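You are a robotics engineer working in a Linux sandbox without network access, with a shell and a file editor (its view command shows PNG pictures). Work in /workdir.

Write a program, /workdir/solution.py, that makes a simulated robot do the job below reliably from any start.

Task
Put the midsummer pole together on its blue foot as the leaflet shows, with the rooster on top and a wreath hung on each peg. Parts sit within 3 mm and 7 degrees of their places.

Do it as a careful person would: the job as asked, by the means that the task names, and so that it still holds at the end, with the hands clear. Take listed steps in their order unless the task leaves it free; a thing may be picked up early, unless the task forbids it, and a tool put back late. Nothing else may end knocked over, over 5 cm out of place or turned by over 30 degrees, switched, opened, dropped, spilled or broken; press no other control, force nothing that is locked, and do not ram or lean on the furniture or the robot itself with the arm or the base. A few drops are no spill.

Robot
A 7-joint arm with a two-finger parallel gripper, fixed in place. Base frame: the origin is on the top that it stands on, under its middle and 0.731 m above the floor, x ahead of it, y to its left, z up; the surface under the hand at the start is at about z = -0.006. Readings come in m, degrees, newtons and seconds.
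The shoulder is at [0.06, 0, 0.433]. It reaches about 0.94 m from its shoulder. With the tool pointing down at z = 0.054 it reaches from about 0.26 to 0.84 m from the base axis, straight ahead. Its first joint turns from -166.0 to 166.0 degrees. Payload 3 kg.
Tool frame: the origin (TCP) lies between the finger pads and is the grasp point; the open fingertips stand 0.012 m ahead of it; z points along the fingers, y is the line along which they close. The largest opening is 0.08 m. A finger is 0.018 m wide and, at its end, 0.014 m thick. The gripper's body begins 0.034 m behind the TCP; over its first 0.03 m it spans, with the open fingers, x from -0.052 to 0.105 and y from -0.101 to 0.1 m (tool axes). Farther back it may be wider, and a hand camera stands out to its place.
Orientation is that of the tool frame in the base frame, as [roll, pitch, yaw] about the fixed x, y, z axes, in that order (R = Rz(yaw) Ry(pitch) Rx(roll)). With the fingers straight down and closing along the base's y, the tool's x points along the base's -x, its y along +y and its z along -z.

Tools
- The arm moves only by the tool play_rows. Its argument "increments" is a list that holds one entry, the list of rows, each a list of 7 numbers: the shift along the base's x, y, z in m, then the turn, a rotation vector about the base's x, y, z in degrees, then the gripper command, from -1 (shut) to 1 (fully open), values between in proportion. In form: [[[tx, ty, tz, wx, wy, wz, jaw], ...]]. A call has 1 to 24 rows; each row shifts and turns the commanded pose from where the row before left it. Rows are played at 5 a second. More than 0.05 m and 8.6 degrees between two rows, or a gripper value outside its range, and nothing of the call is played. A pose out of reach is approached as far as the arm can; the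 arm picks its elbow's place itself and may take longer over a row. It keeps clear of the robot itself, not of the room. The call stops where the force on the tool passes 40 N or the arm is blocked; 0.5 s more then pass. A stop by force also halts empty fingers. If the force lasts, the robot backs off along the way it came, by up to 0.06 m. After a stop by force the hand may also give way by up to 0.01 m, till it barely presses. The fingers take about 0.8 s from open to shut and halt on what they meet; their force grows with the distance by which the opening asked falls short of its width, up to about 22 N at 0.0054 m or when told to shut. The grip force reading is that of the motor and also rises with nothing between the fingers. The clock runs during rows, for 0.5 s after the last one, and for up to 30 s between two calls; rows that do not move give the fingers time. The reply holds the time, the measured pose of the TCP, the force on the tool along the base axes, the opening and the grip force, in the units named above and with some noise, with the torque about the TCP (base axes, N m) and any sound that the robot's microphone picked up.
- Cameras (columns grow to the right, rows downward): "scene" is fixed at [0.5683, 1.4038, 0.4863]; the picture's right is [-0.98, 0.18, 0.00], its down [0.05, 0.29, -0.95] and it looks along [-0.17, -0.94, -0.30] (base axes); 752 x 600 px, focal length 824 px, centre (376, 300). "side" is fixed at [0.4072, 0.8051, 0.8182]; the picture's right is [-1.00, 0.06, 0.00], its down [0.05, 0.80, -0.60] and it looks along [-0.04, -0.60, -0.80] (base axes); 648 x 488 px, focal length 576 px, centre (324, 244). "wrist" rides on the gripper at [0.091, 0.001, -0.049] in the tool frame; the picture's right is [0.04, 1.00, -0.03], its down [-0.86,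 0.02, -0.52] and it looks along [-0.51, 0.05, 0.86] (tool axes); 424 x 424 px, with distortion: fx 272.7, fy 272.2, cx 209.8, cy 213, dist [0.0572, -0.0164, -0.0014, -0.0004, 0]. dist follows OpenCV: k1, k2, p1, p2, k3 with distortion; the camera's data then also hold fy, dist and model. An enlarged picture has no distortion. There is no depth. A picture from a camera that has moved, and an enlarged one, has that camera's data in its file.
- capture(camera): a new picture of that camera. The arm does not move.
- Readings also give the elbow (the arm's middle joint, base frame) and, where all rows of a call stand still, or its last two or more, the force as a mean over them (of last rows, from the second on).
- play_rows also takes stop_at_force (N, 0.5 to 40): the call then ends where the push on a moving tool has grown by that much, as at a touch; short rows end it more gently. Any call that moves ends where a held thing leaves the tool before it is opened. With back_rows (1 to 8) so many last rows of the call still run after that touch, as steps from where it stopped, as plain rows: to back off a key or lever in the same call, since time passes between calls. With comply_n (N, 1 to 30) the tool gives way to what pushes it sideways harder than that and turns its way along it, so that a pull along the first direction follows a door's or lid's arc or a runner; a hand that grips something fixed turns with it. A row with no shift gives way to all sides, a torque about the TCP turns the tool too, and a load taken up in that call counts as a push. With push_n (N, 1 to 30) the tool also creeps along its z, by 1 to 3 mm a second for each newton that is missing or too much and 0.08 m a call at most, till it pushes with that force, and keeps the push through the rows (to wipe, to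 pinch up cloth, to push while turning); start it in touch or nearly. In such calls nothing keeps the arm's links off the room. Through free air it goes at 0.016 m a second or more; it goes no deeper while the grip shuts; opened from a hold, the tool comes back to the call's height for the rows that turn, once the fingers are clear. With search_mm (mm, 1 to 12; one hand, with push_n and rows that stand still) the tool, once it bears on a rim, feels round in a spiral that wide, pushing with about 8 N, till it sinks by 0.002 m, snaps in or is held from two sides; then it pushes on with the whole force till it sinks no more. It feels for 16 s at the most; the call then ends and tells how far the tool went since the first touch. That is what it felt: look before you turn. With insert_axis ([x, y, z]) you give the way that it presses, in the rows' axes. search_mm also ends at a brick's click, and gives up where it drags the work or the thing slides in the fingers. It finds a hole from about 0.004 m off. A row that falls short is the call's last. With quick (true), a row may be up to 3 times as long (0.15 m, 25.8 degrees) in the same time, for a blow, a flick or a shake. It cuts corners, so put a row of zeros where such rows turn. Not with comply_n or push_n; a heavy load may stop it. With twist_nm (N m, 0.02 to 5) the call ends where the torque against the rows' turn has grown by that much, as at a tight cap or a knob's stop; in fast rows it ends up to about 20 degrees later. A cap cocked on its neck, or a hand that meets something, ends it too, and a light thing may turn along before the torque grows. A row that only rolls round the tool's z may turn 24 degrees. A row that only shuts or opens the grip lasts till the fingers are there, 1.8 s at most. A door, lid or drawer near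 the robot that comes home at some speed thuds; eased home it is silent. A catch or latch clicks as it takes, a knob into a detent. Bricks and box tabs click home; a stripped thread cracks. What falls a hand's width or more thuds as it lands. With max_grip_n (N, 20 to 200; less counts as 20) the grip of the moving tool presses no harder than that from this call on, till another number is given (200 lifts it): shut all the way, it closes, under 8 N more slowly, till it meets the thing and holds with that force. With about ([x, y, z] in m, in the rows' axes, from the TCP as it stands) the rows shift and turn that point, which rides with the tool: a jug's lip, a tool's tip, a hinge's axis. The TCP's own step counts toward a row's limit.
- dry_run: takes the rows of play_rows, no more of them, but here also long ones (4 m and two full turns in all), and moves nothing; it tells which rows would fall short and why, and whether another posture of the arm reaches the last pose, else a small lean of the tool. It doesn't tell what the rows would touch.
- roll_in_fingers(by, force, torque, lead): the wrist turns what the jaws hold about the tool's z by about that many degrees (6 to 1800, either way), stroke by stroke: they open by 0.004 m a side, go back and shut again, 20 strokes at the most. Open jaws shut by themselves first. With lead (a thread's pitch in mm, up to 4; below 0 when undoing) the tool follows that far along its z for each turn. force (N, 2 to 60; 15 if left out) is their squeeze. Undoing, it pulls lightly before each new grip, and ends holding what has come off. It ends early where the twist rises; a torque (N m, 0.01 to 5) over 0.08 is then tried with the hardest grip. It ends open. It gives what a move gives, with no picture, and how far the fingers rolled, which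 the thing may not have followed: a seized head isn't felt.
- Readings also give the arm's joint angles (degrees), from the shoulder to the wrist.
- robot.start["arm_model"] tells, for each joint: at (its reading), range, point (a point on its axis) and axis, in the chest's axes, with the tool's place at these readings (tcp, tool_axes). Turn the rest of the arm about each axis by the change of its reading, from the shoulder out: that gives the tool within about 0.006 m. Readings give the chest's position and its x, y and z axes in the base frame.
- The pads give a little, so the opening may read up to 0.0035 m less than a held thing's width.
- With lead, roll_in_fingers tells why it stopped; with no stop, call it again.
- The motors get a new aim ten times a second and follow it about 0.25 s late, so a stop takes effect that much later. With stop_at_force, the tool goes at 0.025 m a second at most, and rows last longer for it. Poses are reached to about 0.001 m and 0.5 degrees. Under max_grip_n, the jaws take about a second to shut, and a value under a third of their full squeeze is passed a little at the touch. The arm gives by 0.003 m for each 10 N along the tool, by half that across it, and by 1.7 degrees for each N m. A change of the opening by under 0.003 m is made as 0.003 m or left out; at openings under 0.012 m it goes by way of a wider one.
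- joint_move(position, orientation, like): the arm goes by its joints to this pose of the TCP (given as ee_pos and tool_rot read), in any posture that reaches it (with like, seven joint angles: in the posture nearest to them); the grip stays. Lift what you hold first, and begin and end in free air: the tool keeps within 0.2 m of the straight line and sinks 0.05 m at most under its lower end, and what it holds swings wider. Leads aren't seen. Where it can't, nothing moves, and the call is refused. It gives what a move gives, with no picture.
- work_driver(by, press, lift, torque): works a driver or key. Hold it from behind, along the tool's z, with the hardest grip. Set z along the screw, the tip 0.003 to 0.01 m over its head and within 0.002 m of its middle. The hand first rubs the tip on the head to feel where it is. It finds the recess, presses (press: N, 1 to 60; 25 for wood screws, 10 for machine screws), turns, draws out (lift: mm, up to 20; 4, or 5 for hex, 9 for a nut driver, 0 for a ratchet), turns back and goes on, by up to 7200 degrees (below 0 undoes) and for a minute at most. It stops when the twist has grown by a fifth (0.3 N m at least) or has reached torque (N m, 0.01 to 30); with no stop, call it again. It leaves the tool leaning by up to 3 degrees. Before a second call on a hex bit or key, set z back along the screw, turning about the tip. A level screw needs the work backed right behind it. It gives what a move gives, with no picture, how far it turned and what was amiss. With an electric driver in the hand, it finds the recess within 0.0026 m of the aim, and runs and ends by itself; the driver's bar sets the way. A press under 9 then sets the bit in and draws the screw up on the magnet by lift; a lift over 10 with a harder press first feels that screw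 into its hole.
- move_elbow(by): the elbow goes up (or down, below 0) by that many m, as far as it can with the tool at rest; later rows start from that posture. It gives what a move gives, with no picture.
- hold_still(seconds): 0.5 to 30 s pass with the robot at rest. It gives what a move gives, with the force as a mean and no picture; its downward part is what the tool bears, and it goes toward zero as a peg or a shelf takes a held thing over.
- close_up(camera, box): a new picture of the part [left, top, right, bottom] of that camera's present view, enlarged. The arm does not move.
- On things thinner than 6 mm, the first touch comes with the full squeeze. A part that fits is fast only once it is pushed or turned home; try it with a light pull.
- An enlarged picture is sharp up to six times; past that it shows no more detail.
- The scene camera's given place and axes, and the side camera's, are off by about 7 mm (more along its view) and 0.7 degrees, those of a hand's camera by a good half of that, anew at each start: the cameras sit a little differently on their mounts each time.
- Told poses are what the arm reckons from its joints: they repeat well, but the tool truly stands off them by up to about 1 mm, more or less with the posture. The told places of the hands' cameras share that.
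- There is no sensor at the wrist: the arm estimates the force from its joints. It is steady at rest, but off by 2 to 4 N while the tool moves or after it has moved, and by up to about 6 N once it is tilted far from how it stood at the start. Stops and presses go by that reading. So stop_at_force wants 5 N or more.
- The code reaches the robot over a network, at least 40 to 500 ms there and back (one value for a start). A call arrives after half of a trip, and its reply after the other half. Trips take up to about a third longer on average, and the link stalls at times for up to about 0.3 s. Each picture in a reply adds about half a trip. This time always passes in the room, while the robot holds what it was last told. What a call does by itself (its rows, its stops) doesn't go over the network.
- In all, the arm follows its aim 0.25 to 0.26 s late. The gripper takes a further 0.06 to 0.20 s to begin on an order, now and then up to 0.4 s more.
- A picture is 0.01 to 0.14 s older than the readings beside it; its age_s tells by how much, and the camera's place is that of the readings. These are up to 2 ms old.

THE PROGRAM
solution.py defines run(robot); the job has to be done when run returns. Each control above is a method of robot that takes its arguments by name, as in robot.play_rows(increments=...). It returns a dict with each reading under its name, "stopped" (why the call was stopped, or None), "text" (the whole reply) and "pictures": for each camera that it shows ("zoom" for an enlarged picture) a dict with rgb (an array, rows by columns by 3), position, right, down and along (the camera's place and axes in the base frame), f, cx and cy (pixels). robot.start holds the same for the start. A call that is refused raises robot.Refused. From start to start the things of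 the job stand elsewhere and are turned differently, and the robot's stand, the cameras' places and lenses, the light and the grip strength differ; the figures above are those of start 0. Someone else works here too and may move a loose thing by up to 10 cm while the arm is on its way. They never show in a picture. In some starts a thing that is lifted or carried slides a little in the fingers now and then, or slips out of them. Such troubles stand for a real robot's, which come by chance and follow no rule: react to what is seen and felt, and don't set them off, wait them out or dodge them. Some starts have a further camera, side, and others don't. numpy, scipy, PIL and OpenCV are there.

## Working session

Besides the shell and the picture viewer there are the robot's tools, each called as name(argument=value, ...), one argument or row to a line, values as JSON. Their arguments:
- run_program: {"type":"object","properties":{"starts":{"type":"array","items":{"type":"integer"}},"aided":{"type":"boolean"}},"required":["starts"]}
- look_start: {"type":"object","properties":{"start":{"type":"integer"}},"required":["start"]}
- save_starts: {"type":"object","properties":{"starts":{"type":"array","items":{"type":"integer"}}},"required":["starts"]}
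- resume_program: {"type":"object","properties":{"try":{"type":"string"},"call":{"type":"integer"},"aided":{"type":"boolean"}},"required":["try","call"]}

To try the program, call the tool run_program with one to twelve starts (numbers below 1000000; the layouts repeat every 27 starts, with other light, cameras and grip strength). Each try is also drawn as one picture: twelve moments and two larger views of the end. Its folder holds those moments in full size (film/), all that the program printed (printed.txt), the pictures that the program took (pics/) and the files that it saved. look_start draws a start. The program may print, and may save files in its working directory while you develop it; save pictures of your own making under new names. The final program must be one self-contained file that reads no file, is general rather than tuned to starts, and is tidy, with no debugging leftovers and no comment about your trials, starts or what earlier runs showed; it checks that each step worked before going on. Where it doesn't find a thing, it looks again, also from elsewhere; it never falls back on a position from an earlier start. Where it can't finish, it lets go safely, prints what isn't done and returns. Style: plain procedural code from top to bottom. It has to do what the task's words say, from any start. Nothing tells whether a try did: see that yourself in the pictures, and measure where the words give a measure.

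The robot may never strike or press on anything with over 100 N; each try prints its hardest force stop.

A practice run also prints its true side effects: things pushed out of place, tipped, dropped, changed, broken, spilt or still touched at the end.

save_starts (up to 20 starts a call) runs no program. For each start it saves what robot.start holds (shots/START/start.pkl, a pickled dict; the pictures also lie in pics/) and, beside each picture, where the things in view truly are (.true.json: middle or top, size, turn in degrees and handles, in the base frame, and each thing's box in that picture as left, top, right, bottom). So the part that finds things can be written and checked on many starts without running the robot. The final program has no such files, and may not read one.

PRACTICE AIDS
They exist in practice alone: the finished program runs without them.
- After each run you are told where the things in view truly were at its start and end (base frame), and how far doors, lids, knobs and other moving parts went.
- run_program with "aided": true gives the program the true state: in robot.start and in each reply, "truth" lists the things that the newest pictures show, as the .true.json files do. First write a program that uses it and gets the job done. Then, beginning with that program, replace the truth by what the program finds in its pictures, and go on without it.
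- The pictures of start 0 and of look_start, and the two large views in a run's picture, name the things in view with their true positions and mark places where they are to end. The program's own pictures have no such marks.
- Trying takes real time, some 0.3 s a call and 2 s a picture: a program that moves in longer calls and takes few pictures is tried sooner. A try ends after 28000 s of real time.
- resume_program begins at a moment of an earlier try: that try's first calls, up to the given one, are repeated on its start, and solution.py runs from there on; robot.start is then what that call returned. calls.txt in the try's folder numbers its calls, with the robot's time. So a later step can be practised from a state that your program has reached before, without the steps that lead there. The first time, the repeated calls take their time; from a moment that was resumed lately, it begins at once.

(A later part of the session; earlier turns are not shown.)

```bash
cd /workdir && cat src/b_vision.py src/c_arm.py
```

```text
# ---------------------------------------------------------------- fitting outlines to pictures

GREEN, BLUE, GOLD, DARK, WARM = range(5)
# For each paint: the colour map that falls at its outline, and how true that outline is (mm).
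PAINTS = {"green": (GREEN, 0.15), "leafy": (GREEN, 0.5), "blue": (BLUE, 0.2), "gold": (GOLD, 0.2),
          "hole": (DARK, 0.15), "wood": (WARM, 0.25), "plain": (-1, 0.2)}


def colour_maps(rgb):
    """How green, blue, golden, dark and warm each pixel is."""
    r, g, b = np.moveaxis(np.asarray(rgb, np.float32), -1, 0)
    level = np.maximum(np.maximum(r, g), b) + 15
    return np.stack([np.clip((g - np.maximum(r, b)) / level / 0.2, 0, 1),
                     np.clip(np.minimum(b - r, 3 * (b - g)) / level / 0.45, 0, 1),
                     np.clip((np.minimum(r, g) - b - 2 * np.maximum(g - r, 0)) / level / 0.6, 0, 1),
                     -0.6 * np.log(level),
                     np.clip((r - g) / level / 0.3, -1, 1)], axis=-1)


def pixels(view, points):
    """Where points, given in the camera's own frame, lie in its picture."""
    return view["centre"] + view["f"] * points[..., :2] / np.maximum(points[..., 2:], 0.01)


def in_picture(view, spots, border=0.0):
    size = np.array(view["rgb"].shape[1::-1])
    return np.all((spots >= border) & (spots <= size - 1 - border), axis=-1)


def ray_entry(piece, origin, rays):
    """At what multiple of each ray a convex piece is entered; infinite if it is missed."""
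    entry = np.full(len(rays), np.inf)
    middle = piece["points"].mean(0)
    radius = np.linalg.norm(piece["points"] - middle, axis=1).max()
    toward = middle - origin
    near = toward @ toward - (rays @ toward) ** 2 / (rays ** 2).sum(1) < radius ** 2
    if near.any():
        slope = rays[near] @ piece["planes"][:, :3].T + 1e-12
        t = -(piece["planes"][:, :3] @ origin + piece["planes"][:, 3]) / slope
        first, last = np.where(slope < 0, t, 0).max(1), np.where(slope > 0, t, np.inf).min(1)
        entry[near] = np.where(first < last, first, np.inf)
    return entry


def outline(view, kind, pose, others):
    """Samples along the visible outline of a part; all poses are in the camera's frame."""
    samples = []
    for index, piece in enumerate(SOLIDS[kind]):
        spots = pixels(view, carry(pose, piece["points"]))
        ring = cv2.convexHull(spots.astype(np.float32), returnPoints=False)[:, 0]
        if cv2.contourArea(spots[ring].astype(np.float32)) < 4:
            continue
        after = np.roll(ring, -1)
        sides = spots[after] - spots[ring]
        lengths = np.linalg.norm(sides, axis=1)
        ends = np.cumsum(lengths)
        way = np.arange(1, ends[-1], 5.0)
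        side = np.searchsorted(ends, way)
        share = ((ends[side] - way) / lengths[side])[:, None]
        points = share * piece["points"][ring[side]] + (1 - share) * piece["points"][after[side]]
        normals = sides[side][:, ::-1] * (1, -1) / lengths[side, None]
        samples.append(np.c_[points, normals, np.tile((index, *PAINTS[piece["paint"]]), (len(way), 1))])
    samples = np.vstack(samples + [np.zeros((0, 8))])
    samples = samples[in_picture(view, pixels(view, carry(pose, samples[:, :3])), 3)]
    points = carry(pose, samples[:, :3])
    outward = np.c_[samples[:, 3:5], np.zeros(len(samples))]
    rays = np.vstack([points - 0.4 * MM * outward, points + 0.7 * MM * outward])
    ahead = 1 - 2.5 * MM / np.linalg.norm(points, axis=1)
    keep = np.ones(len(samples), bool)
    for number, (solids, place) in enumerate([(SOLIDS[kind], pose), *others]):
        origin, turned = inverse(place)[:3, 3], rays @ place[:3, :3]
        for index, piece in enumerate(solids):
            if piece["planes"] is not None:
                inner, outer = ray_entry(piece, origin, turned).reshape(2, -1)
                colour = PAINTS[piece["paint"]][0]
                merged = np.isfinite(outer) & (samples[:, 6] == colour) & (colour >= 0)
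                own = (samples[:, 5] == index) & (number == 0)
                keep &= own | ~(merged | (np.minimum(inner, outer) < ahead))
    return samples[keep]


def edges_across(view, spots, normals, colours, reach):
    """Offsets (pixels) and strengths of the edges that cross each sample's normal."""
    step = max(0.7, reach / 14)
    offsets = np.arange(-16, 17) * step
    image = cv2.GaussianBlur(view["rgb"].astype(np.float32), (0, 0), 0.7 * step)
    strip = 0
    for aside in (-1.5, 0, 1.5):
        line = (spots + aside * normals[:, ::-1] * (1, -1))[:, None] + offsets[:, None] * normals[:, None]
        strip = strip + cv2.remap(image, line.astype(np.float32), None, cv2.INTER_LINEAR,
                                  borderMode=cv2.BORDER_REPLICATE) / 3
    change = np.linalg.norm(strip[:, 2:] - strip[:, :-2], axis=2) / 60
    tint = colour_maps(strip)[np.arange(len(spots)), :, colours]
    fall = np.maximum(tint[:, :-2] - tint[:, 2:], 0) * 3
    response = np.where(colours[:, None] < 0, 1.5 * change, np.sqrt(change * fall))
    left, middle, right = response[:, :-2], response[:, 1:-1], response[:, 2:]
    peak = (middle > left) & (middle >= right)
    shift = np.where(peak, 0.5 * (left - right) / np.minimum(left - 2 * middle + right, -1e-9), 0)
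    return offsets[2:-2] + shift * step, peak * middle ** 2 / (middle ** 2 + 0.3 ** 2)


def fit_outline(views, placed, spread, reaches):
    """Fit the numbers x of placed(x, view), the part's pose in each view's camera frame.

    spread holds how far each number may be from zero, reaches how far (mm) edges are sought in
    each round. Returns x and, for each view, the share of the outline that lies on edges.
    """
    spread = np.array(spread, float)
    x = np.zeros(len(spread))
    for reach in reaches:
        shares, terms = np.zeros(len(views)), []
        for number, view in enumerate(views):
            pose = placed(x * spread, view)
            samples = outline(view, view["kind"], pose, view["others"])
            if len(samples) < 10:
                continue
            points, normals = samples[:, :3], samples[:, 3:5]
            spots = pixels(view, carry(pose, points))
            scale = view["f"] * MM / np.median(carry(pose, points)[:, 2])
            moved = [pixels(view, carry(placed((x + d) * spread, view), points)) for d in 0.01 * np.eye(len(x))]
            slopes = ((moved - spots) * normals).sum(2).T / 0.01
            offsets, strengths = edges_across(view, spots, normals, samples[:, 6].astype(int), reach * scale)
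            terms.append((number, slopes, offsets, strengths, np.hypot(0.5, samples[:, 7] * scale), reach * scale))
        step = np.zeros(len(x))
        for narrowing in (0.6, 0.5, 0.4, 0.3, 0.2, 0.15):
            matrix, vector = np.eye(len(x)), -x
            for number, slopes, offsets, strengths, noise, span in terms:
                window = np.hypot(narrowing * span, 1.5 * noise)
                votes = strengths * np.exp(-0.5 * ((offsets - (slopes @ step)[:, None]) / window[:, None]) ** 2)
                best = np.arange(len(votes)), votes.argmax(1)
                weights = votes[best] / (noise ** 2 + (0.05 * span) ** 2) * min(1, 30 / len(votes))
                matrix = matrix + slopes.T @ (slopes * weights[:, None])
                vector = vector + slopes.T @ (weights * offsets[best])
                shares[number] = votes[best].sum() / (len(votes) + 4)
            step = np.linalg.solve(matrix, vector)
        x = x + step
    return x * spread, shares


# ---------------------------------------------------------------- the arm: reach and clearance

SHOULDER = np.array([0.06, 0.0])
STAND = solid("plain", block((-205, 160), (-135, 230), (65, 103)))
STAND_POINTS = np.array([(x, y, z) for x in np.linspace(-205, 160, 25) for y in np.linspace(-135, 230, 25)
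                         for z in (65, 103)]) * MM
SAFE_HEIGHT = 0.33
FINGER = np.array([[(-9, 9), (0, 14.5), (-6, 12)], [(-9, 9), (5, 20), (-14, -6)], [(-11, 11), (8, 26), (-34, -14)]])
HAND = np.array([[(-21, 21), (-102, 102), (-105, -34)], [(-53, -20), (-20, 20), (-85, -43)],
                 [(72, 112), (-20, 20), (-88, -43)], [(20, 80), (-8, 8), (-100, -70)],
                 [(-46, 85), (-88, 105), (-148, -100)], [(-47, 47), (-47, 47), (-280, -148)]])
FINGERS = 2 * len(FINGER)


def hand_boxes(opening):
    """The hand as boxes (mm, tool frame), the fingers first."""
    finger = FINGER + np.array([[0], [opening / MM / 2], [0]])
    return np.vstack([finger, np.sort(finger * [[1], [-1], [1]]), HAND])


def box_distances(boxes, points):
    """The least distance (m) of each box to points that are given in the boxes' frame."""
    boxes, points = boxes.astype(np.float32), np.ascontiguousarray(points.T / MM, np.float32)
    x, y, z = (np.maximum(boxes[:, axis, :1] - points[axis], points[axis] - boxes[:, axis, 1:]) for axis in range(3))
    outside = np.sqrt(np.maximum(x, 0) ** 2 + np.maximum(y, 0) ** 2 + np.maximum(z, 0) ** 2)
    return (outside + np.minimum(np.maximum(np.maximum(x, y), z), 0)).min(1, initial=100.0) * MM


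def arm_chain(w, joints):
    """The tool's pose, and a point and the axis of each joint, at these joint angles."""
    model = w["robot"].start["arm_model"]
    pose, points, axes = frame(w["robot"].start["chest position"]), [], []
    for axis, point, change in zip(np.array(model["axis"]), model["point"], joints - model["at"]):
        points.append(carry(pose, point))
        axes.append(pose[:3, :3] @ axis)
        turn = frame(turn=axis * change)
        turn[:3, 3] = point - turn[:3, :3] @ point
        pose = pose @ turn
    tool = frame(model["tcp"])
    tool[:3, :3] = np.transpose(model["tool_axes"])
    return pose @ tool, np.array(points), np.array(axes)


def posture(w, pose, caution=1.0):
    """Joint angles with the elbow up that reach a pose, or None; caution scales what is kept in reserve."""
    limits = np.array(w["robot"].start["arm_model"]["range"])
    wrist = carry(pose, (0, 0, -0.21))[:2] - SHOULDER
    if np.linalg.norm(wrist) < 0.205 + 0.03 * caution:
        return None
    azimuth = np.degrees(np.arctan2(wrist[1], wrist[0]))
    heading = np.degrees(np.arctan2(pose[0, 1] + pose[1, 0], pose[0, 0] - pose[1, 1]))
    middle = limits[6].mean()
    joints = np.array([azimuth, 20, 0, 135, 0, 25, (azimuth - heading - middle) % 360 - 180 + middle])
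    freedom = np.array([1, 1, 0.1, 1, 1, 1, 1])
    for _ in range(25):
        tool, points, axes = arm_chain(w, joints)
        error = np.r_[pose[:3, 3] - tool[:3, 3], 0.3 * np.radians(turn_between(tool, pose))]
        if np.linalg.norm(error) < 3e-4:
            spare = np.minimum(joints - limits[:, 0], limits[:, 1] - joints)
            return joints if np.all(spare > caution * np.array([8, 8, 8, 3, 8, 6, 10])) and joints[3] > 15 + 20 * caution else None
        slopes = np.vstack([np.cross(axes, tool[:3, 3] - points).T, 0.3 * axes.T]) * freedom
        change = np.degrees(freedom * (slopes.T @ np.linalg.solve(slopes @ slopes.T + 1e-4 * np.eye(6), error)))
        joints = joints + change * min(1, 25 / np.abs(change).max())
    return None


def obstacles(w, but=None):
    """Points on everything known that the hand must not touch."""
    return np.vstack([STAND_POINTS, w["clutter"], *[
        skin_of(name, pose) for name, pose in w["poses"].items() if name not in (but, w["held"])]])


def hand_gaps(tool, opening, points):
    """The room left by the points round the fingers, and round the rest of the hand."""
    gaps = box_distances(hand_boxes(opening), carry(inverse(tool), points))
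    return gaps[:FINGERS].min(), gaps[FINGERS:].min()


def hand_corners(tool, opening):
    return carry(tool, hand_boxes(opening)[:, range(3), list(product((0, 1), repeat=3))] * MM)


def hand_heights(tools, opening):
    """How high the lowest corner of each of the hand's boxes is, at one pose of the tool or many."""
    return (hand_boxes(opening) * MM * tools[..., None, 2, :3, None]).min(-1).sum(-1) + tools[..., None, 2, 3]


def forearm_gap(w, joints, points):
    """The room left by the points round the wrist and forearm, taken as a row of balls."""
    _, places, axes = arm_chain(w, joints)
    wrist, back, aside = places[5], -axes[4], axes[5]
    balls = [(wrist, 0.058), (wrist + 0.04 * aside, 0.058), (wrist + 0.08 * aside, 0.056),
             (wrist + 0.09 * aside + 0.07 * back, 0.04), (wrist + 0.08 * aside + 0.13 * back, 0.04),
             (wrist + 0.05 * aside + 0.18 * back, 0.056), (wrist + 0.23 * back, 0.065)]
    return min(np.linalg.norm(points - middle, axis=1).min() - radius for middle, radius in balls)


def overreach(w, tool):
    """How deep the hand dips into the unchecked room beside the strip where the parts lie."""
    points = hand_corners(tool, 0.04).reshape(-1, 3)
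    a, b = w["strip"]
    along = np.clip((points[:, :2] - a) @ (b - a) / ((b - a) @ (b - a) + 1e-9), 0, 1)
    aside = np.linalg.norm(points[:, :2] - a - along[:, None] * (b - a), axis=1)
    return max(0.0, (np.minimum(3.5 * (aside - 0.15), 0.29) - (points[:, 2] - w["ground"])).max())


def room(w, tool, joints, points):
    """The least room round the hand, the forearm and what is held."""
    gap = min(*hand_gaps(tool, w["reading"]["width"], points), forearm_gap(w, joints, points),
              hand_heights(tool, w["reading"]["width"]).min() - w["ground"] - 0.015)
    if w["held"]:
        pose, shape = tool @ w["grip"], SKIN[kind_of(w["held"])]
        bounds = np.c_[shape.min(0), shape.max(0)][None] / MM
        gap = min(gap, box_distances(bounds, carry(inverse(pose), points))[0],
                  carry(pose, shape)[:, 2].min() - w["ground"] - 0.015)
    return gap


# ---------------------------------------------------------------- moving

class Trouble(Exception):
    """A step did not work out."""


class FootMoved(Trouble):
    """The foot was not seen where it stood before."""


def pose_read(reading):
    pose = frame(reading["ee_pos"])
    pose[:3, :3] = Rotation.from_euler("xyz", reading["tool_rot"], degrees=True).as_matrix()
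    return pose


def tool_pose(w):
    return pose_read(w["reading"])


def note(w, reading):
    """Keep the newest readings, and notice when the held part is gone."""
    w["reading"] = reading
    if w["held"] and reading["width"] < 0.5 * w["held width"]:
        name, w["held"] = w["held"], None
        del w["poses"][name]
        glide(w, above(w, tool_pose(w), tool_pose(w)[2, 3] + 0.05), 0.01)
        raise Trouble(f"the {name} slipped out of the fingers")


def play(w, steps, **options):
    """Play rows of shift and turn with the present grip; returns why they stopped, if they did."""
    rows = [[*map(float, step), w["opening"] / 0.04 - 1] for step in steps]
    for first in range(0, len(rows), 24):
        note(w, w["robot"].play_rows(increments=[rows[first:first + 24]], **options))
        if w["reading"]["stopped"]:
            break
    return w["reading"]["stopped"]


def rows_between(start, goal, stride):
    whole = np.r_[goal[:3, 3] - start[:3, 3], turn_between(start, goal)]
    count = int(max(np.linalg.norm(whole[:3]) / stride, np.linalg.norm(whole[3:]) / 6)) + 1
    return [whole / count] * count


def glide(w, goal, stride=0.015, **options):
    """Move the tool straight to a pose."""
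    return play(w, rows_between(tool_pose(w), goal, stride) + [np.zeros(6)], **options)


def set_opening(w, opening):
    w["opening"] = float(np.clip(opening, 0, 0.08))
    play(w, np.zeros((2, 6)))


def above(w, pose, height):
    """A reachable pose at that height over the given one, shifted or rolled if need be."""
    outward = np.r_[pose[:2, 3] - SHOULDER, 0]
    for shift, roll in product((0, 0.03, -0.03, 0.06, -0.06, 0.1, -0.1, 0.15, 0.2), (0, 25, -25)):
        way = outward / np.linalg.norm(outward) * shift + UP * max(0, height - pose[2, 3])
        high = frame(way) @ pose @ about("z", roll)
        if posture(w, high) is not None:
            return high
    return pose


def leg_is_clear(w, leg, points, ends, margin):
    """Whether the arm keeps a margin between two postures; near its tight ends less will do."""
    steps = int((np.abs(leg[1] - leg[0]) / (2, 2, 3, 2, 6, 6, 8)).max()) + 3
    for joints in np.linspace(*leg, steps)[1:]:
        tool = arm_chain(w, joints)[0]
        wanted = min(margin, *[gap - 0.004 + 0.1 * apart(tool, pose)[0] for pose, gap, _ in ends])
        if room(w, tool, joints, points) < wanted or overreach(w, tool) > max(dip for _, _, dip in ends) + 0.03:
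            return False
    return True


def route_to(w, goal):
    """Poses and postures that lead to a pose over whatever stands in the way; none if there is no way."""
    points = thinned(obstacles(w), 6 * MM)
    stops = [(tool_pose(w), np.array(w["reading"]["joint angles"], float)), (goal, posture(w, goal, 0.2))]
    if stops[1][1] is None:
        return []
    ends = [(pose, room(w, pose, joints, points), overreach(w, pose)) for pose, joints in stops]
    if leg_is_clear(w, (stops[0][1], stops[1][1]), points, ends, 0.03):
        return stops[1:]
    trees, chance = [[[stop]] for stop in stops], w["chance"]
    for turn, height, side in product(range(30), (0.14, 0.22, SAFE_HEIGHT, SAFE_HEIGHT + 0.1, 0, 0.09), (0, 1)):
        path = trees[side][chance.integers(len(trees[side])) if turn % 2 else 0]
        (pose, joints), margin = path[-1], max(0.008, 0.03 - 0.003 * turn)
        x, y, angle = chance.normal(0, (0.04, 0.04, 20)) * (turn > 0)
        via = above(w, frame((x, y, 0)) @ turned(pose, pose[:3, 3], UP * angle), height)
        path = path + [(via, posture(w, via))]
        if path[-1][1] is not None and leg_is_clear(w, (joints, path[-1][1]), points, ends, margin):
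            trees[side].append(path)
            for other in trees[1 - side][:6]:
                if leg_is_clear(w, (path[-1][1], other[-1][1]), points, ends, margin):
                    return other[1:] + path[::-1] if side else path[1:] + other[::-1]
    return []


def travel(w, goal):
    """Go to a pose by the joints, in steps so short that the arm keeps to the checked way."""
    route = route_to(w, goal)
    if not route:
        raise Trouble("there is no clear way")
    for pose, end in route:
        start = np.array(w["reading"]["joint angles"], float)
        steps = int((np.abs(end - start) / (18, 18, 20, 18, 30, 30, 40)).max()) + 1
        for joints in np.linspace(start, end, steps + 1)[1:-1]:
            swing(w, arm_chain(w, joints)[0], joints)
        swing(w, pose, end)


def swing(w, pose, joints):
    if np.abs(joints - w["reading"]["joint angles"]).max() < 8 and np.all(apart(tool_pose(w), pose) < np.array([MM, 1])):
        return
    angles = Rotation.from_matrix(pose[:3, :3]).as_euler("xyz", degrees=True)
    try:
        note(w, w["robot"].joint_move(position=pose[:3, 3].tolist(), orientation=angles.tolist(), like=joints.tolist()))
    except w["robot"].Refused:
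        glide(w, pose, 0.025)
    if w["reading"]["stopped"] or apart(tool_pose(w), pose)[0] > 0.01:
        raise Trouble(f"a move fell short ({w['reading']['stopped']})")
```

```bash
cd /workdir && cat src/d_look.py src/e_survey.py
```

```text
# ---------------------------------------------------------------- looking

def told_pose(picture):
    pose = frame(picture["position"])
    pose[:3, :3] = Rotation.from_matrix(np.c_[picture["right"], picture["down"], picture["along"]]).as_matrix()
    return pose


def take_view(w, camera, points=None, margin=0.006):
    """A picture without distortion: of all that the camera sees, or enlarged round some points."""
    first = w["robot"].start["pictures"][camera]
    size = np.array(first["rgb"].shape[1::-1])
    low, high = np.zeros(2), size
    if points is not None:
        told = tool_pose(w) @ w["mount"] if camera == "wrist" else told_pose(first)
        local = carry(inverse(told @ w["fixes"][camera]), points)
        flat = np.clip(local[:, :2] / np.maximum(local[:, 2:], 0.01), -1, 1)
        flat *= 1 + first.get("dist", [0])[0] * (flat ** 2).sum(1, keepdims=True)
        spots = np.clip(flat * first["f"] + (first["cx"], first["cy"]), 0, size)
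        extent = np.ptp(spots, axis=0) + 2 * margin * first["f"] / max(np.median(local[:, 2]), 0.05)
        half = size * np.clip((extent / size).max(), 1 / 6, 1) / 2
        middle = np.clip((spots.min(0) + spots.max(0)) / 2, half, size - half)
        low, high = middle - half, middle + half
    picture = w["robot"].close_up(camera=camera, box=[int(round(v)) for v in (*low, *high)])["pictures"]["zoom"]
    told = told_pose(picture)
    return {"camera": camera, "rgb": np.asarray(picture["rgb"]), "f": picture["f"], "told": told,
            "centre": np.array([picture["cx"], picture["cy"]]) - 0.5, "clock": w["reading"]["clock"],
            "tool": told @ inverse(w["mount"]) if camera == "wrist" else tool_pose(w),
            "hand": [solid("plain", block(*box)) for box in hand_boxes(w["reading"]["width"])
                     [:FINGERS if camera == "wrist" else None]]}


def eye(w, view):
    """The pose that takes base coordinates to those of the view's camera."""
    return inverse(view["told"] @ w["fixes"][view["camera"]])


def with_others(w, view, name):
    """The view, with everything that may hide the named part."""
    bodies = [(view["hand"], view["tool"]), ([STAND], np.eye(4))]
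    for other, pose in w["poses"].items():
        if other != name:
            bodies.append((SOLIDS[kind_of(other)], view["tool"] @ w["grip"] if other == w["held"] else pose))
    return {**view, "kind": kind_of(name), "others": [(solids, eye(w, view) @ pose) for solids, pose in bodies]}


def unhidden(bodies, points):
    """Which points are in plain sight of a camera at the origin."""
    clear = np.ones(len(points), bool)
    for solids, pose in bodies:
        origin, rays = inverse(pose)[:3, 3], points @ pose[:3, :3]
        for piece in solids:
            if piece["planes"] is not None:
                clear &= ray_entry(piece, origin, rays) > 0.99
    return clear


def measure(w, name, pose, views, spread, reaches=(4, 2, 1, 1)):
    """Refine a part's pose on the views; returns it and how well it fits each of them.

    spread is how far it may shift (mm) and turn (degrees) along the axes of the base.
    The arm's readings are slightly off in each posture, so older views may shift a little.
    """
    pivot = frame(middle_of(name, pose))
    rest = inverse(pivot) @ pose
    older = sorted({view["clock"] for view in views})[:-1]
    views = [{**with_others(w, view, name), "pivot": eye(w, view) @ pivot} for view in views]

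    def placed(x, view):
        seen = view["pivot"] @ frame(x[:3] * MM, x[3:6]) @ rest
        if view["clock"] in older:
            seen[:3, 3] += x[6:].reshape(-1, 3)[older.index(view["clock"])] * MM
        return seen

    x, shares = fit_outline(views, placed, [*spread, *[0.4] * 3 * len(older)], reaches)
    return pivot @ frame(x[:3] * MM, x[3:6]) @ rest, shares


def pointing(heading, tilt):
    """The hand turned downward, with its camera toward the heading and raised by the tilt."""
    return about("z", heading) @ about("x", 180) @ about("y", tilt)


def aimed(w, spot, heading, tilt, distance):
    """The tool's pose at which the hand's camera has the spot in view from that distance."""
    tool = pointing(heading, tilt)
    return frame(spot - carry(tool @ w["mount"], np.array([0, -0.15, 1]) * distance)) @ tool


def go_and_face(w, name, target, distance, avoid=()):
    """Take the hand's camera to where it sees the target points, and not as in the given views."""
    points, middle, here = thinned(obstacles(w), 6 * MM), target.mean(0), np.array(w["reading"]["joint angles"])
    bodies = [([STAND], np.eye(4))] + [(SOLIDS[kind_of(other)], pose) for other, pose in w["poses"].items()
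                                      if other not in (name, w["held"])]
    found = []
    for farther in (0, 0.05, 0.11, 0.18):
        for heading, tilt in product(range(0, 360, 30), (0, -15, 20, 40)):
            tool = aimed(w, middle, heading, tilt, distance + farther)
            joints = posture(w, tool) if tool[2, 3] > w["ground"] + 0.095 else None
            if joints is None or room(w, tool, joints, points) < 0.025:
                continue
            camera = inverse(tool @ w["mount"])
            seen = unhidden([(solids, camera @ pose) for solids, pose in bodies],
                            carry(camera, target[::len(target) // 12 + 1])).mean()
            repeated = sum(max(0, 1 - np.linalg.norm(camera[2, :3] - eye(w, view)[2, :3]) / 0.6) for view in avoid)
            found.append((np.abs(joints - here).max() / 150 + abs(tilt) / 25 + 15 * farther + 8 * (1 - seen)
                          + 60 * overreach(w, tool) + 5 * repeated, tool))
        if found and min(cost for cost, _ in found) < 1.5 + 15 * farther:
            break
    for _, tool in sorted(found, key=lambda entry: entry[0])[:4]:
        if route_to(w, tool):
            return travel(w, tool)
    raise Trouble("there is no place to look from")


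# ---------------------------------------------------------------- finding the parts

COLOUR = {"foot": BLUE, "rooster": GOLD}
CELL = 1.5 * MM


def coloured_spots(w, colour, views, centre, radius):
    """Places on the desk where the views show something of that colour."""
    ticks = np.arange(-radius, radius, 0.004)
    grid = np.stack(np.meshgrid(centre[0] + ticks, centre[1] + ticks), axis=-1)
    best = np.zeros(grid.shape[:2], np.float32)
    grain, heights = (8, [0.018]) if colour == BLUE else (2, [0.008, 0.028, 0.05])
    for height in heights:
        points = np.dstack([grid, np.full(best.shape, w["ground"] + height)])
        total, count = np.zeros_like(best), np.zeros_like(best)
        for view in views:
            spots = pixels(view, carry(eye(w, view), points)).astype(np.float32)
            total += cv2.remap(colour_maps(view["rgb"])[..., colour], spots, None, cv2.INTER_LINEAR)
            count += in_picture(view, spots)
        agreed = (total / np.maximum(count, min(2, len(views)))) ** 2
        best = np.maximum(best, cv2.GaussianBlur(agreed, (0, 0), grain) - 0.7 * cv2.GaussianBlur(agreed, (0, 0), 5 * grain))
    best = cv2.GaussianBlur(best, (0, 0), 0.75 * grain)
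    reach = np.linalg.norm(grid - SHOULDER, axis=2)
    peaks = (best == cv2.dilate(best, np.ones((11, 11)))) & (best > 0.03) & (reach > 0.12) & (reach < 0.88)
    return grid[peaks][np.argsort(-best[peaks])][:30]


def coloured_core(kind):
    """The pieces of a part that have its telling colour, and their middle."""
    pieces = [piece["points"] for piece in SOLIDS[kind] if PAINTS[piece["paint"]][0] == COLOUR.get(kind, GREEN)]
    return pieces, np.vstack(pieces).mean(0)


def match_near(w, kind, turns, spot, views):
    """The resting pose near a spot whose silhouette stands out best in the part's colour."""
    colour, (pieces, core) = COLOUR.get(kind, GREEN), coloured_core(kind)
    half = int(np.linalg.norm(np.vstack(pieces) - core, axis=1).max() * 1.15 / CELL) + 5
    shifts = np.array(list(product(np.arange(-20, 21) * CELL, np.arange(-20, 21) * CELL, [0])))
    height = w["ground"] + carry(turns[0], core)[2] - skin_of(kind, turns[0])[:, 2].min()
    middle, patches = np.r_[spot, height], []
    for view in views:
        camera = eye(w, view)
        local = carry(camera, middle)
        if in_picture(view, pixels(view, local)) and unhidden(
                [(view["hand"], camera @ view["tool"]), ([STAND], camera)], local[None])[0]:
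            scale, origin = local[2] / view["f"] / CELL, pixels(view, local)
            warp = np.c_[np.eye(2) * scale, half + 30 - origin * scale]
            patch = cv2.warpAffine(cv2.GaussianBlur(view["rgb"], (0, 0), 0.35 / scale), warp, (2 * half + 61,) * 2)
            lookup = np.round((pixels(view, carry(camera, middle + shifts)) - origin) * scale).astype(int)
            patches.append((view, camera, scale, origin, colour_maps(patch)[..., colour], np.clip(lookup + 30, 0, 60)))
    best = (0.0, np.eye(4))
    for turn in turns if patches else []:
        pose, scores = frame(middle - carry(turn, core)) @ turn, []
        for view, camera, scale, origin, patch, lookup in patches:
            mask = np.zeros((2 * half + 1,) * 2, np.float32)
            for points in pieces:
                spots = (pixels(view, carry(camera @ pose, points)) - origin) * scale + half
                cv2.fillConvexPoly(mask, cv2.convexHull(np.round(spots * 16).astype(np.int32)), 1, cv2.LINE_8, 4)
            rim = cv2.dilate(mask, np.ones((7, 7))) - mask
            pattern = mask / max(mask.sum(), 1) - rim / max(rim.sum(), 1)
            scores.append(cv2.matchTemplate(patch, pattern, cv2.TM_CCORR)[lookup[:, 1], lookup[:, 0]])
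        scores = np.sum(scores, axis=0) / max(len(scores), min(2, len(views)))
        if scores.max() > best[0]:
            best = (scores.max(), frame(shifts[scores.argmax()]) @ pose)
    return best


def candidates(w, kind, views, spots, rests):
    """Likely poses of a kind of part near the spots, with their scores, the best first."""
    found = []
    for spot, rest in product(spots, rests):
        tilt, period = RESTS[kind][rest]
        stride = 90 if rest == 0 and kind in ("pole", "garland", "spire") else 10 if kind == "crossbar" else 15
        turns = [about("z", angle) @ tilt for angle in range(0, 180 if kind == "crossbar" else period, stride)]
        score, pose = match_near(w, kind, turns, spot, views)
        if score > 0.15:
            turns = [about("z", angle) @ frame(-pose[:3, 3]) @ pose for angle in (-8, -4, 0, 4, 8)]
            found.append(match_near(w, kind, turns, carry(pose, coloured_core(kind)[1])[:2], views))
    return sorted(found, key=lambda entry: -entry[0])


def look_down(w, spot, heading, tilt):
    """A wide picture of the desk round a spot; the heading counts from the arm's direction."""
    azimuth = np.degrees(np.arctan2(*(spot - SHOULDER)[::-1]))
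    travel(w, above(w, aimed(w, np.r_[spot, w["ground"] + 0.015], azimuth + heading, tilt, 0.35), 0.24))
    return take_view(w, "wrist")


def likely_feet(w, views):
    """Poses at which the views seem to show the foot, with their scores, the best first."""
    found = []
    for score, pose in candidates(w, "foot", views, coloured_spots(w, BLUE, views, SHOULDER, 0.85), [0])[:5]:
        pose, shares = measure(w, "foot", pose, views, (10, 10, 3, 0.1, 0.1, 8), (8, 5, 3, 3))
        found.append((score * shares.max(), pose))
    return sorted(found, key=lambda entry: -entry[0])


def find_foot(w):
    """Look with the hand's camera where the fixed one hints at the foot, then all round."""
    hints = [pose[:2, 3] for _, pose in likely_feet(w, [take_view(w, "scene")])[:2]]
    round_about = [SHOULDER + about("z", angle)[:2, 0] * 0.45 for angle in (0, 40, 80, -40, -80)]
    for spot in hints + round_about:
        w["strip"] = (spot, spot)
        try:
            found = likely_feet(w, [look_down(w, spot, 180, 5)])
        except Trouble:
            continue
        if found and found[0][0] > 0.35:
            w["poses"]["foot"] = found[0][1]
            return
    raise Trouble("the foot was not found")


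def calibrate(w, views):
    """Fit the foot's pose, and how the hand's camera truly sits, to views from several sides."""
    foot = w["poses"]["foot"]
    views = [{**with_others(w, view, "foot"), "number": number} for number, view in enumerate(views)]

    def placed(x, view):
        slack = frame(x[10:].reshape(-1, 3)[view["number"]] * MM)
        return inverse(view["told"] @ frame(x[4:7] * MM, x[7:10])) @ slack @ foot @ frame(x[:3] * MM, UP * x[3])

    spread = [10, 10, 10, 5, 3, 3, 5, 0.5, 0.5, 0.5] + [0.2] * 3 * len(views)
    x, shares = fit_outline(views, placed, spread, (20, 12, 8, 4, 2, 1, 1))
    if len(views) < 3 or shares.min() < 0.45:
        raise Trouble("the pictures of the foot disagree")
    w["fixes"]["wrist"] = frame(x[4:7] * MM, x[7:10])
    w["poses"]["foot"] = foot @ frame(x[:3] * MM, UP * x[3])
    w["ground"] = w["poses"]["foot"][2, 3]


def align_scene(w):
    """Correct the fixed camera's pose by where it sees the foot."""
    foot = w["poses"]["foot"]
    view = with_others(w, take_view(w, "scene", skin_of("foot", foot), 0.04), "foot")
    x, shares = fit_outline([view], lambda x, view: inverse(frame(x[:3] * MM, x[3:])) @ eye(w, view) @ foot,
                            (7, 7, 12, 0.7, 0.7, 0.7), (35, 25, 15, 8, 4, 2, 1.5, 1.5))
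    w["fixes"]["scene"] = frame(x[:3] * MM, x[3:])
    w["cameras"] = ["scene", "wrist"] if shares[0] > 0.4 else ["wrist"]


def desk_map(w, views, height):
    """The desk round the foot as if seen from straight above, and the place of each pixel."""
    ticks = np.arange(-230, 231) * 0.002
    places = np.dstack(np.meshgrid(ticks, ticks, height)) + w["poses"]["foot"][:3, 3]
    layers, count = [], 0
    for view in views:
        local = carry(eye(w, view), places)
        spots = pixels(view, local).astype(np.float32)
        seen = in_picture(view, spots)
        seen[seen] = unhidden([(view["hand"], eye(w, view) @ view["tool"])], local[seen])
        layers.append(np.where(seen[..., None], cv2.remap(view["rgb"], spots, None, cv2.INTER_LINEAR), 255))
        count = count + seen
    picture = np.take_along_axis(np.sort(layers, axis=0), count[None, ..., None] // 2, axis=0)[0]
    picture[count == 0] = np.median(picture[count > 0], axis=0)
    return picture.astype(np.float32), places


def find_board(w, views):
    """The rectangle round the foot that stands out most from the desk."""
    picture = cv2.resize(desk_map(w, views, 0)[0], (231, 231), interpolation=cv2.INTER_AREA)
    sizes = [tuple(int(half / 0.004) * 2 + 1 + grown for half in BOARD_HALF) for grown in (-6, 0, 6)]
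    best = 0
    for angle in range(180):
        turned = cv2.warpAffine(picture, cv2.getRotationMatrix2D((115, 115), angle, 1), (231, 231))
        sums = [cv2.boxFilter(turned, -1, size, normalize=False)[85:146, 65:166] for size in sizes]
        inside, outside = np.diff(sums, axis=0) / np.diff(np.prod(sizes, axis=1))[:, None, None, None]
        contrast = np.linalg.norm(inside - outside, axis=2)
        if contrast.max() > best:
            best, (row, column) = contrast.max(), np.unravel_index(contrast.argmax(), contrast.shape)
            w["board"] = frame(w["poses"]["foot"][:3, 3]) @ about("z", angle) @ at(4 * (column - 50), 4 * (row - 30), 0)
    w["strip"] = carry(w["board"], [(-0.27, 0, 0), (0.27, 0, 0)])[:, :2]


def inside_board(w, points):
    """How far points lie inside the board's edge."""
    return (BOARD_HALF - np.abs(carry(inverse(w["board"]), points)[..., :2])).min(-1)


def find_clutter(w, views):
    """Mark the low fittings of the board, and the tray beside it, as things to keep off."""
    picture, places = desk_map(w, views, 0.014)
    sharp = np.linalg.norm(cv2.morphologyEx(picture, cv2.MORPH_GRADIENT, np.ones((3, 3))), axis=2) > 75
    spots = places[sharp & (inside_board(w, places) > 0.015)]
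    parts = cKDTree(np.vstack([skin_of(name, pose)[:, :2] for name, pose in w["poses"].items()]))
    spots = spots[parts.query(spots[:, :2])[0] > 0.012]
    w["fittings"] = np.vstack([spots + UP * rise for rise in (-0.006, 0.006)])
    picture, places = desk_map(w, views, 0.04)
    blue = cv2.morphologyEx(colour_maps(picture)[..., BLUE], cv2.MORPH_OPEN, np.ones((9, 9))) > 0.7
    w["clutter"] = places[::4, ::4][(blue & (inside_board(w, places) < -0.015))[::4, ::4]]


def recognise(w, views):
    """Find in wide views the parts that are not yet on the foot; tells whether all are there."""
    loose = [name for name in ("crossbar", "pole", "spire", "first wreath", "second wreath", "garland", "rooster")
             if name not in w["stack"]]
    w["poses"] = {name: w["poses"][name] for name in w["stack"]}
    spots = {colour: coloured_spots(w, colour, views, w["board"][:2, 3], 0.48) for colour in (GREEN, GOLD)}
    for least, upright in ((0.55, True), (0.3, True), (0.3, False), (0.18, False)):
        for name in [name for name in loose if name not in w["poses"]]:
            kind = kind_of(name)
            taken = cKDTree(np.vstack([skin_of(other, pose) for other, pose in w["poses"].items()]))
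            free = [spot for spot in spots[COLOUR.get(kind, GREEN)] if inside_board(w, np.r_[spot, 0]) > -0.2
                    and taken.query(np.r_[spot, w["ground"] + 0.01])[0] > 0.012][:12]
            for score, pose in candidates(w, kind, views, free, range(1 if upright else len(RESTS[kind])))[:3]:
                if score > least and np.mean(taken.query(skin_of(name, pose))[0] < 0.003) < 0.1:
                    w["poses"][name] = pose
                    break
    return all(name in w["poses"] for name in loose)


def move_stack(w, motion):
    for name in w["stack"]:
        w["poses"][name] = motion @ w["poses"][name]


def follow_foot(w, views):
    """If the foot has been moved, move with it all that stands on it."""
    old = w["poses"]["foot"]
    for score, pose in likely_feet(w, views)[:1]:
        new = min((pose @ turn for turn in QUARTERS), key=lambda pose: apart(pose, old)[1])
        if score > 0.2 and np.any(apart(new, old) > np.array([0.004, 3])):
            move_stack(w, new @ inverse(old))


def take_stock(w, views=()):
    """Look over the board for the loose parts, and round about it if one is missing."""
    views = list(views)
    for stations in ([(-190, 0), (190, 0)], [(0, 0), (-260, 100), (-260, -100), (260, -100), (260, 100)]):
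        for x, y in stations:
            taken = []
            for _ in range(3 if y == 0 else 2):
                try:
                    go_and_face(w, None, carry(w["board"], [(x * MM, y * MM, 0.02)]), 0.33, taken)
                except Trouble:
                    break
                taken.append(take_view(w, "wrist"))
            views += taken
        follow_foot(w, views)
        find_board(w, views)
        if recognise(w, views):
            break
    find_clutter(w, views)


def get_bearings(w):
    """Find the foot, the board and the parts, and correct the poses of the cameras."""
    w["poses"] = {}
    glide(w, above(w, tool_pose(w), SAFE_HEIGHT), 0.03)
    find_foot(w)
    foot, wide, close = w["poses"]["foot"], [], []
    for heading, tilt in ((90, 25), (180, 40), (180, 5), (270, 25), (355, 5)):
        try:
            wide.append(look_down(w, foot[:2, 3], heading, tilt))
        except Trouble:
            continue
        close.append(take_view(w, "wrist", skin_of("foot", foot), 0.022))
    calibrate(w, close)
    find_board(w, wide)
    take_stock(w, wide)
    points, near = skin_of("foot", w["poses"]["foot"]), []
    for _ in range(4):
        go_and_face(w, "foot", points, 0.17, near)
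        near.append(take_view(w, "wrist", points))
    calibrate(w, close + near)
    glide(w, above(w, tool_pose(w), 0.2), 0.03)
    align_scene(w)
```

```bash
cd /workdir && cat src/f_plan.py dev/hooks.py dev/sub.py
```

```text
# ---------------------------------------------------------------- choosing grips

# Where a part may be gripped: a frame whose y is the line of closing, the width (mm), a reluctance.
GRIPS = {
    "pole": [(at(0, 0, 143), 8.5, 0)] + [(about("z", angle) @ at(0, 0, 112), 12, 3) for angle in (0, 30, 60)],
    "garland": [(about("z", angle) @ at(0, 0, 4.5), 55, 0) for angle in range(0, 90, 18)],
    "crossbar": [(at(x, 0, 10), 18, abs(x) / 10) for x in (0, -20, 20, -36, 36)]
    + [(at(x, 0, 7.5) @ about("x", 90), 15, 4) for x in (-22, 22)],
    "spire": [(about("z", angle) @ at(0, 0, 36), 12, 0) for angle in (0, 30, 60)] + [(at(0, 0, 14), 18, 0)],
    "rooster": [(at(0, 0, 24), 12, 0), (at(10, 0, 32), 12, 2), (at(-12, 0, 31), 12, 2),
                (at(0, 0, 8) @ about("z", 90), 12, 4)],
    "wreath": [(at(22.1, 0, 0) @ about("y", roll) @ about("x", 90), 9, reluctance)
               for roll, reluctance in ((0, 0), (-20, 6), (20, 6), (90, 16))] + [(np.eye(4), 53, 2)],
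}
# Where on the pads the part may lie, and a reluctance.
BITES = [(at(0, 0, 4), 0), (at(0, 0, 8.5), 1), (at(-6, 0, 9.5), 2)]
RELEASE_OPENING = 0.007


def holds_of(kind):
    """The poses of the tool, in a part's frame, at which only the pads touch it."""
    holds = []
    for (place, width, reluctance), (bite, extra), angle, flip in product(GRIPS[kind], BITES, range(0, 360, 15), (0, 180)):
        hold = place @ about("y", angle) @ about("z", flip) @ inverse(bite)
        fingers, body = hand_gaps(hold, width * MM, SKIN[kind])
        if fingers > -1.2 * MM and body > 4 * MM:
            holds.append((hold, width * MM, reluctance + extra))
    return holds


HOLDS = {kind: holds_of(kind) for kind in GRIPS}


def seat_of(w, name):
    """The frame of the place where a part belongs."""
    parent, place, _ = SEATS[name]
    return w["poses"][parent] @ place


def way_in(name):
    """The part's poses, in the frame of its seat, from just clear of it to where it is let go."""
    depth = SEATS[name][2]
    stages = [(0, 0, depth + 5), (0, 0, depth / 2), (0, 0, 0)] if depth else [(0, -23, 7), (0, 0, 7), (0, 0, 1.5)]
    return [at(*stage) @ RESTS[kind_of(name)][0][0] for stage in stages]


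def clear_of_seat(name):
    return (at(0, 0, 15) if SEATS[name][2] else at(0, -15, 0)) @ way_in(name)[0]


def strain(w, stages, points, dread):
    """How awkward it is for the hand to pass through these poses and openings; infinite if it can't."""
    cost = 0
    for tool, opening in stages:
        fingers, body = hand_gaps(tool, opening, points)
        if fingers < 0.8 * MM or body < 3 * MM:
            return np.inf
        cost = max(cost, dread * max(0, 1 - fingers / 0.0065, 1 - body / 0.015) ** 2)
    postures = [posture(w, tool) for tool, _ in (stages[0], stages[-2], stages[-1])]
    if any(joints is None for joints in postures) or np.ptp(postures, axis=0).max() > 45:
        return np.inf
    gap = min(forearm_gap(w, joints, points) for joints in postures)
    return np.inf if gap < 0.004 else cost + max(0, 5 * (1 - gap / 0.02)) + 30 * overreach(w, stages[0][0])


def lean_cost(tool):
    return 5 * (1 + tool[2, 2]) + 3 * abs(tool[2, 1])


def cheapest(options, full_cost, limit):
    """The best of (rough cost, tool) options under a limit; the full cost adds to the rough one."""
    best = (np.inf, None)
    for rough, tool in options:
        if rough >= min(best[0], limit):
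            break
        best = min(best, (rough + full_cost(tool), tool), key=lambda entry: entry[0])
    return best


def ways_to_take(w, name, hold, width, floor):
    tools = w["poses"][name] @ ALIKE[kind_of(name)] @ hold
    heights = hand_heights(tools, width) - floor
    fit = (tools[:, 2, 2] < -0.45) & (heights[:, :FINGERS].min(1) > 0.4 * MM) & (heights[:, FINGERS:].min(1) > 6 * MM)
    return sorted([(lean_cost(tool), tool) for tool in tools[fit]], key=lambda entry: entry[0])


def ways_to_put(w, name, hold):
    scene = np.array(w["robot"].start["pictures"]["scene"]["along"])
    tools = seat_of(w, name) @ way_in(name)[-1] @ ALIKE[kind_of(name)] @ hold
    options = [(lean_cost(tool) + 0.5 * abs(tool[:3, 0] @ scene), tool) for tool in tools if tool[2, 2] < 0.1]
    return sorted(options, key=lambda entry: entry[0])


def opening_for(tool, width, points):
    """How wide to open for a grip: less so where a neighbour stands close."""
    return width + np.clip(hand_gaps(tool, width, points)[0], 0.006, 0.014)


def strain_of_taking(w, tool, width, points):
    opening = opening_for(tool, width, points)
    crowded = np.clip(0.5 - min(hand_gaps(tool, opening, w["fittings"])) / 0.008, 0, 1)
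    failed = sum(max(0, 1 - np.dot(apart(tool, tried), (25, 1 / 60))) for tried in w["failed grips"])
    return 10 * crowded + 15 * failed + strain(w, [(frame(UP * rise) @ tool, opening) for rise in (0, 0.025, 0.05)], points, 6)


def strain_of_putting(w, name, tool, width, points):
    if min(hand_gaps(tool, width + RELEASE_OPENING, points[:300])) < 0 \
            or hand_heights(tool, width).min() < w["ground"] + 0.025:
        return np.inf
    seat, way = seat_of(w, name), way_in(name)
    leaving = [(tool @ at(0, 0, -back), width + RELEASE_OPENING) for back in (0, 20, 45)]
    coming = [(seat @ stage @ inverse(seat @ way[-1]) @ tool, width) for stage in (way[1], way[0], clear_of_seat(name))]
    return strain(w, [*leaving[:2], *coming, leaving[2]], points, 20)


def nearest_first(points, pose):
    distances = np.linalg.norm(points - pose[:3, 3], axis=1)
    return points[np.argsort(distances)][:np.sum(distances < 0.33)]


def plan_grip(w, name, limit=np.inf):
    """The handiest grip with which a part can be both taken and put on."""
    here, there = (nearest_first(obstacles(w, but=name), pose) for pose in (w["poses"][name], seat_of(w, name)))
    floor, rough = skin_of(name, w["poses"][name])[:, 2].min(), []
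    for hold, width, reluctance in HOLDS[kind_of(name)]:
        taking = ways_to_take(w, name, hold, width, floor)
        putting = ways_to_put(w, name, hold) if taking else []
        if putting:
            rough.append((reluctance + taking[0][0] + putting[0][0], reluctance, width, taking, putting))
    best = {"cost": np.inf}
    for bound, reluctance, width, taking, putting in sorted(rough, key=lambda entry: entry[0]):
        if bound >= limit:
            break
        put_cost, put = cheapest(putting, lambda tool: strain_of_putting(w, name, tool, width, there),
                                 limit - reluctance - taking[0][0])
        take_cost, take = cheapest(taking, lambda tool: strain_of_taking(w, tool, width, here),
                                   limit - reluctance - put_cost)
        if reluctance + take_cost + put_cost < limit:
            limit = reluctance + take_cost + put_cost
            best = {"cost": limit, "take": take, "put": put, "width": width}
    return best


def rehearse(w, limit):
    """How awkward the steps would be that depend on which way the pegs face."""
    w, total = {**w, "poses": dict(w["poses"])}, 0
    for name in SEATS:
        if name in w["poses"] and ALIKE[kind_of(name)] is not QUARTERS:
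            total += min(plan_grip(w, name, min(limit - total, 40))["cost"], 40)
        w["poses"][name] = seat_of(w, name) @ way_in(name)[-1]
    return total


def choose_facing(w):
    """The foot's four sides are alike: let the pegs face the one that is handiest to work at."""
    foot, least = w["poses"]["foot"], np.inf
    for pose in sorted(foot @ QUARTERS, key=lambda pose: -pose[:2, 1] @ (foot[:2, 3] - SHOULDER)):
        cost = rehearse({**w, "poses": {**w["poses"], "foot": pose}}, least)
        if cost < least:
            least = cost
            move_stack(w, pose @ inverse(w["poses"]["foot"]))


import pickle,time
np.set_printoptions(precision=2,suppress=True,linewidth=200)
NAMES={'pole foot':'foot','leafy pole':'pole','spoked garland':'garland','leafy crossbar':'crossbar','pole spire':'spire','gilt rooster':'rooster','flower wreath':'wreath'}
def truepose(t):
    k=NAMES[t['name']]; c=np.array(t['centre'])
    T=frame(c)@about('z',t['yaw'])
    if k=='wreath': return T@about('x',90)
    return T@at(*dict(foot=(0,0,-20),pole=(0,0,-81.5),garland=(0,0,-7),crossbar=(0,11,-7.5),spire=(0,0,-31.5),rooster=(0.7,0,-21))[k])
def trueposes(things):
    out={};ws=0
    for t in things:
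        if t['name'] in NAMES:
            n=NAMES[t['name']]
            if n=='wreath': n=['first','second'][ws]+' wreath'; ws+=1
            out[n]=truepose(t)
    return out
import traceback
D=dict(log=[],w=None,stack=[],truth={},events=[])
def world_copy(w): return {k:(dict(v) if isinstance(v,dict) else list(v) if isinstance(v,list) else v) for k,v in w.items() if k not in('robot','reading')}|{'reading':{k:w['reading'][k] for k in('ee_pos','tool_rot','width','clock','joint angles')}}
def truth_now(w):
    if 'truth' not in w['robot'].start: return {}
    new=trueposes(w['robot'].capture(camera='scene')['truth'])
    if 'first wreath' in new and 'second wreath' not in new: del new['first wreath']
    D['truth'].update(new); return D['truth']
def err(w,n):
    if n not in w['poses']: return 'unknown'
    P=tool_pose(w)@w['grip'] if n==w['held'] else w['poses'][n]; k=kind_of(n)
    c=[T for m,T in D['truth'].items() if kind_of(m)==k]
    if not c: return str(middle_of(n,P)*1000)
    T=min(c,key=lambda T:apart(T,P)[0]); T=min((T@a for a in ALIKE[k]),key=lambda T:apart(T,P)[1])
    return '%s %s'%(((middle_of(n,P)-middle_of(n,T))*1000).round(1),turn_between(T,P).round(1))
def wrap(fn,after=None,before=None):
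    f=globals()[fn]
    def g(w,*a,**k):
        D['w']=w; D['stack'].append(fn+(':'+a[0] if a and isinstance(a[0],str) else '')); t=time.process_time()
        b=before(w,*a) if before else None
        try: r=f(w,*a,**k)
        finally: D['stack'].pop()
        if after: after(w,r,b,time.process_time()-t,*a)
        return r
    globals()[fn]=g
def _tv(w,v,b,t,*a):
    v['id']=len(D['log'])
    D['log'].append({**v,'rgb':cv2.imencode('.jpg',v['rgb'],[1,97,cv2.IMWRITE_JPEG_SAMPLING_FACTOR,0x111111])[1],'tag':'/'.join(D['stack']),'wide':len(a)<2})
wrap('take_view',_tv)
def event(fn):
    def b(w,*a):
        a=[[v['id'] for v in x] if isinstance(x,list) and x and isinstance(x[0],dict) else {c:v['id'] for c,v in x.items()} if isinstance(x,dict) else x for x in a]
        D['events'].append((fn,world_copy(w),a,dict(D['truth']))); return world_copy(w)
    return b
def clk(w): return '[%.0f]'%w['reading']['clock']
def _gb(w,r,b,t):
    truth_now(w); print(clk(w),'bearings',w['cameras'],'fix',w['fixes']['wrist'][:3,3]*1000,turn_between(np.eye(4),w['fixes']['wrist']),'foot',err(w,'foot'),'cpu %.0f'%t)
wrap('get_bearings',_gb)
wrap('calibrate',None,event('calibrate'))
def _rec(w,r,b,t,*a):
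    truth_now(w); print(clk(w),'recognise',r,'cpu %.0f'%t,' '.join(n[:3]+err(w,n).split(']')[0]+']' for n in w['poses']))
wrap('recognise',_rec,event('recognise'))
def _loc(w,r,b,t,n,*a):
    truth_now(w); print(clk(w),'locate',n,err(w,n),D['sh'],'cpu %.0f'%t)
wrap('locate',_loc)
def _rf(w,r,b,t,*a): D['sh']=r[1]
wrap('refit',_rf,event('refit'))
def _la(w,r,b,t,n,*a):
    if D['sh'].min()<0.55: print(clk(w),'  again',err(w,n),D['sh'])
wrap('look_again',_la)
def desc(T): return 'h%d t%d'%((np.degrees(np.arctan2(T[0,1],-T[1,1]))-np.degrees(np.arctan2(T[1,3],T[0,3]-0.06)))%360, np.round(np.degrees(np.arctan2(T[2,0],-T[2,2]))))
def _pg(w,r,b,t,n,*a):
    if 'choose_facing' not in D['stack']: print(clk(w),'  plan %.1f'%r['cost'],*((desc(r['take']),desc(r['put']),(inverse(w['poses'][n])@r['take'])[:3,3]*1000) if 'take' in r else ()),'cpu %.0f'%t)
wrap('plan_grip',_pg); wrap('choose_facing',lambda w,r,b,t:print('facing cpu %.0f'%t))
def _pk(w,r,b,t,n,*a):
    truth_now(w); print(clk(w),'  picked, width %.1f'%(1000*w['held width']),err(w,n))
wrap('pick',_pk)
def r1(v): return str(np.round(v,1)+0).replace('  ',' ')
def _fs(w,r,b,t,*a): D['ss']=' st%s%s'%(r1(D['x'][:10]),r[1])
wrap('fit_stack',_fs); wrap('sight_stack',None,event('sight_stack'))
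_fo=fit_outline
def fit_outline(*a):
    r=_fo(*a); D.setdefault('fo',[]).append(r[1]); D['x']=r[0]; return r
def _sg(w,r,b,t,n,views):
    g0,g1=b['grip'],w['grip']; print(clk(w),'  e%d'%(len(D['events'])-1),'grip',r1((g1[:3,3]-g0[:3,3])*1000),r1(turn_between(g0,g1)),len(D['fo']),max(D['fo'],key=np.mean),D.pop('ss',''),'at',r1((inverse(seat_of(w,n))@tool_pose(w)@g1)[:3,3]*1000))
wrap('sight_grip',_sg,lambda w,*a:(D.update(fo=[]),event('sight_grip')(w,*a))[1])
def _in(w,r,b,t,n,*a):
    tr=truth_now(w); print(clk(w),'  e%d'%(len(D['events'])-1),'inspect',n,'err',err(w,n),' '.join('%s%s'%(m[:2],sh)+('%.1f/%.0f'%misplacement(w,m) if m!='foot' else '') for m,sh in r.items()))
    if tr: print('      true:',' '.join('%s%s%d'%(m[:2],((inverse(frame(tr['foot'][:3,3]-w['poses']['foot'][:3,3])@w['poses']['foot'])@tr[m])[:3,3]*1000).round(0).astype(int),turn_between(w['poses']['foot']@RESTS[kind_of(m)][0][0],tr[m])[2]) for m in tr if m!='foot' and (kind_of(m)==kind_of(n) or n=='second wreath')))
wrap('inspect',_in,event('inspect')); wrap('line_up')
def _note(w,r):
    for k in r:
        if 'sound' in k or 'heard' in k: print('     SOUND',r['clock'],r[k])
    if r['stopped']: print('     stop',r['clock'],r['stopped'][:16] if 'changed' in r['stopped'] else r['stopped'],r['force'],r1((inverse(seat_of(w,w['held']))@pose_read(r)@w['grip'])[:3,3]*1000) if w['held'] else '')
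wrap('note',None,_note)
_run=run
def run(robot):
    if 'truth' in robot.start: D['truth']=trueposes(robot.start['truth'])
    import io,contextlib,sys
    out=io.StringIO()
    with contextlib.redirect_stdout(out):
        try: _run(robot)
        except Exception: traceback.print_exc(file=sys.stdout)
    open('out.txt','w').write(out.getvalue())
    print('\n'.join(l for l in out.getvalue().splitlines() if (l[0] not in '[ ' and not l.startswith('facing')) or 'SOUND' in l))
    pickle.dump((D['log'],D['events']),open('log.pkl','wb'))
def sub(f,a,b,n=1):
    s=open(f).read(); assert s.count(a)==n,(f,a,s.count(a)); open(f,'w').write(s.replace(a,b))
A,B,C,L,E,P,G=['src/'+f+'.py' for f in 'a_geometry b_vision c_arm d_look e_survey f_plan g_work'.split()]; H='dev/hooks.py'
```

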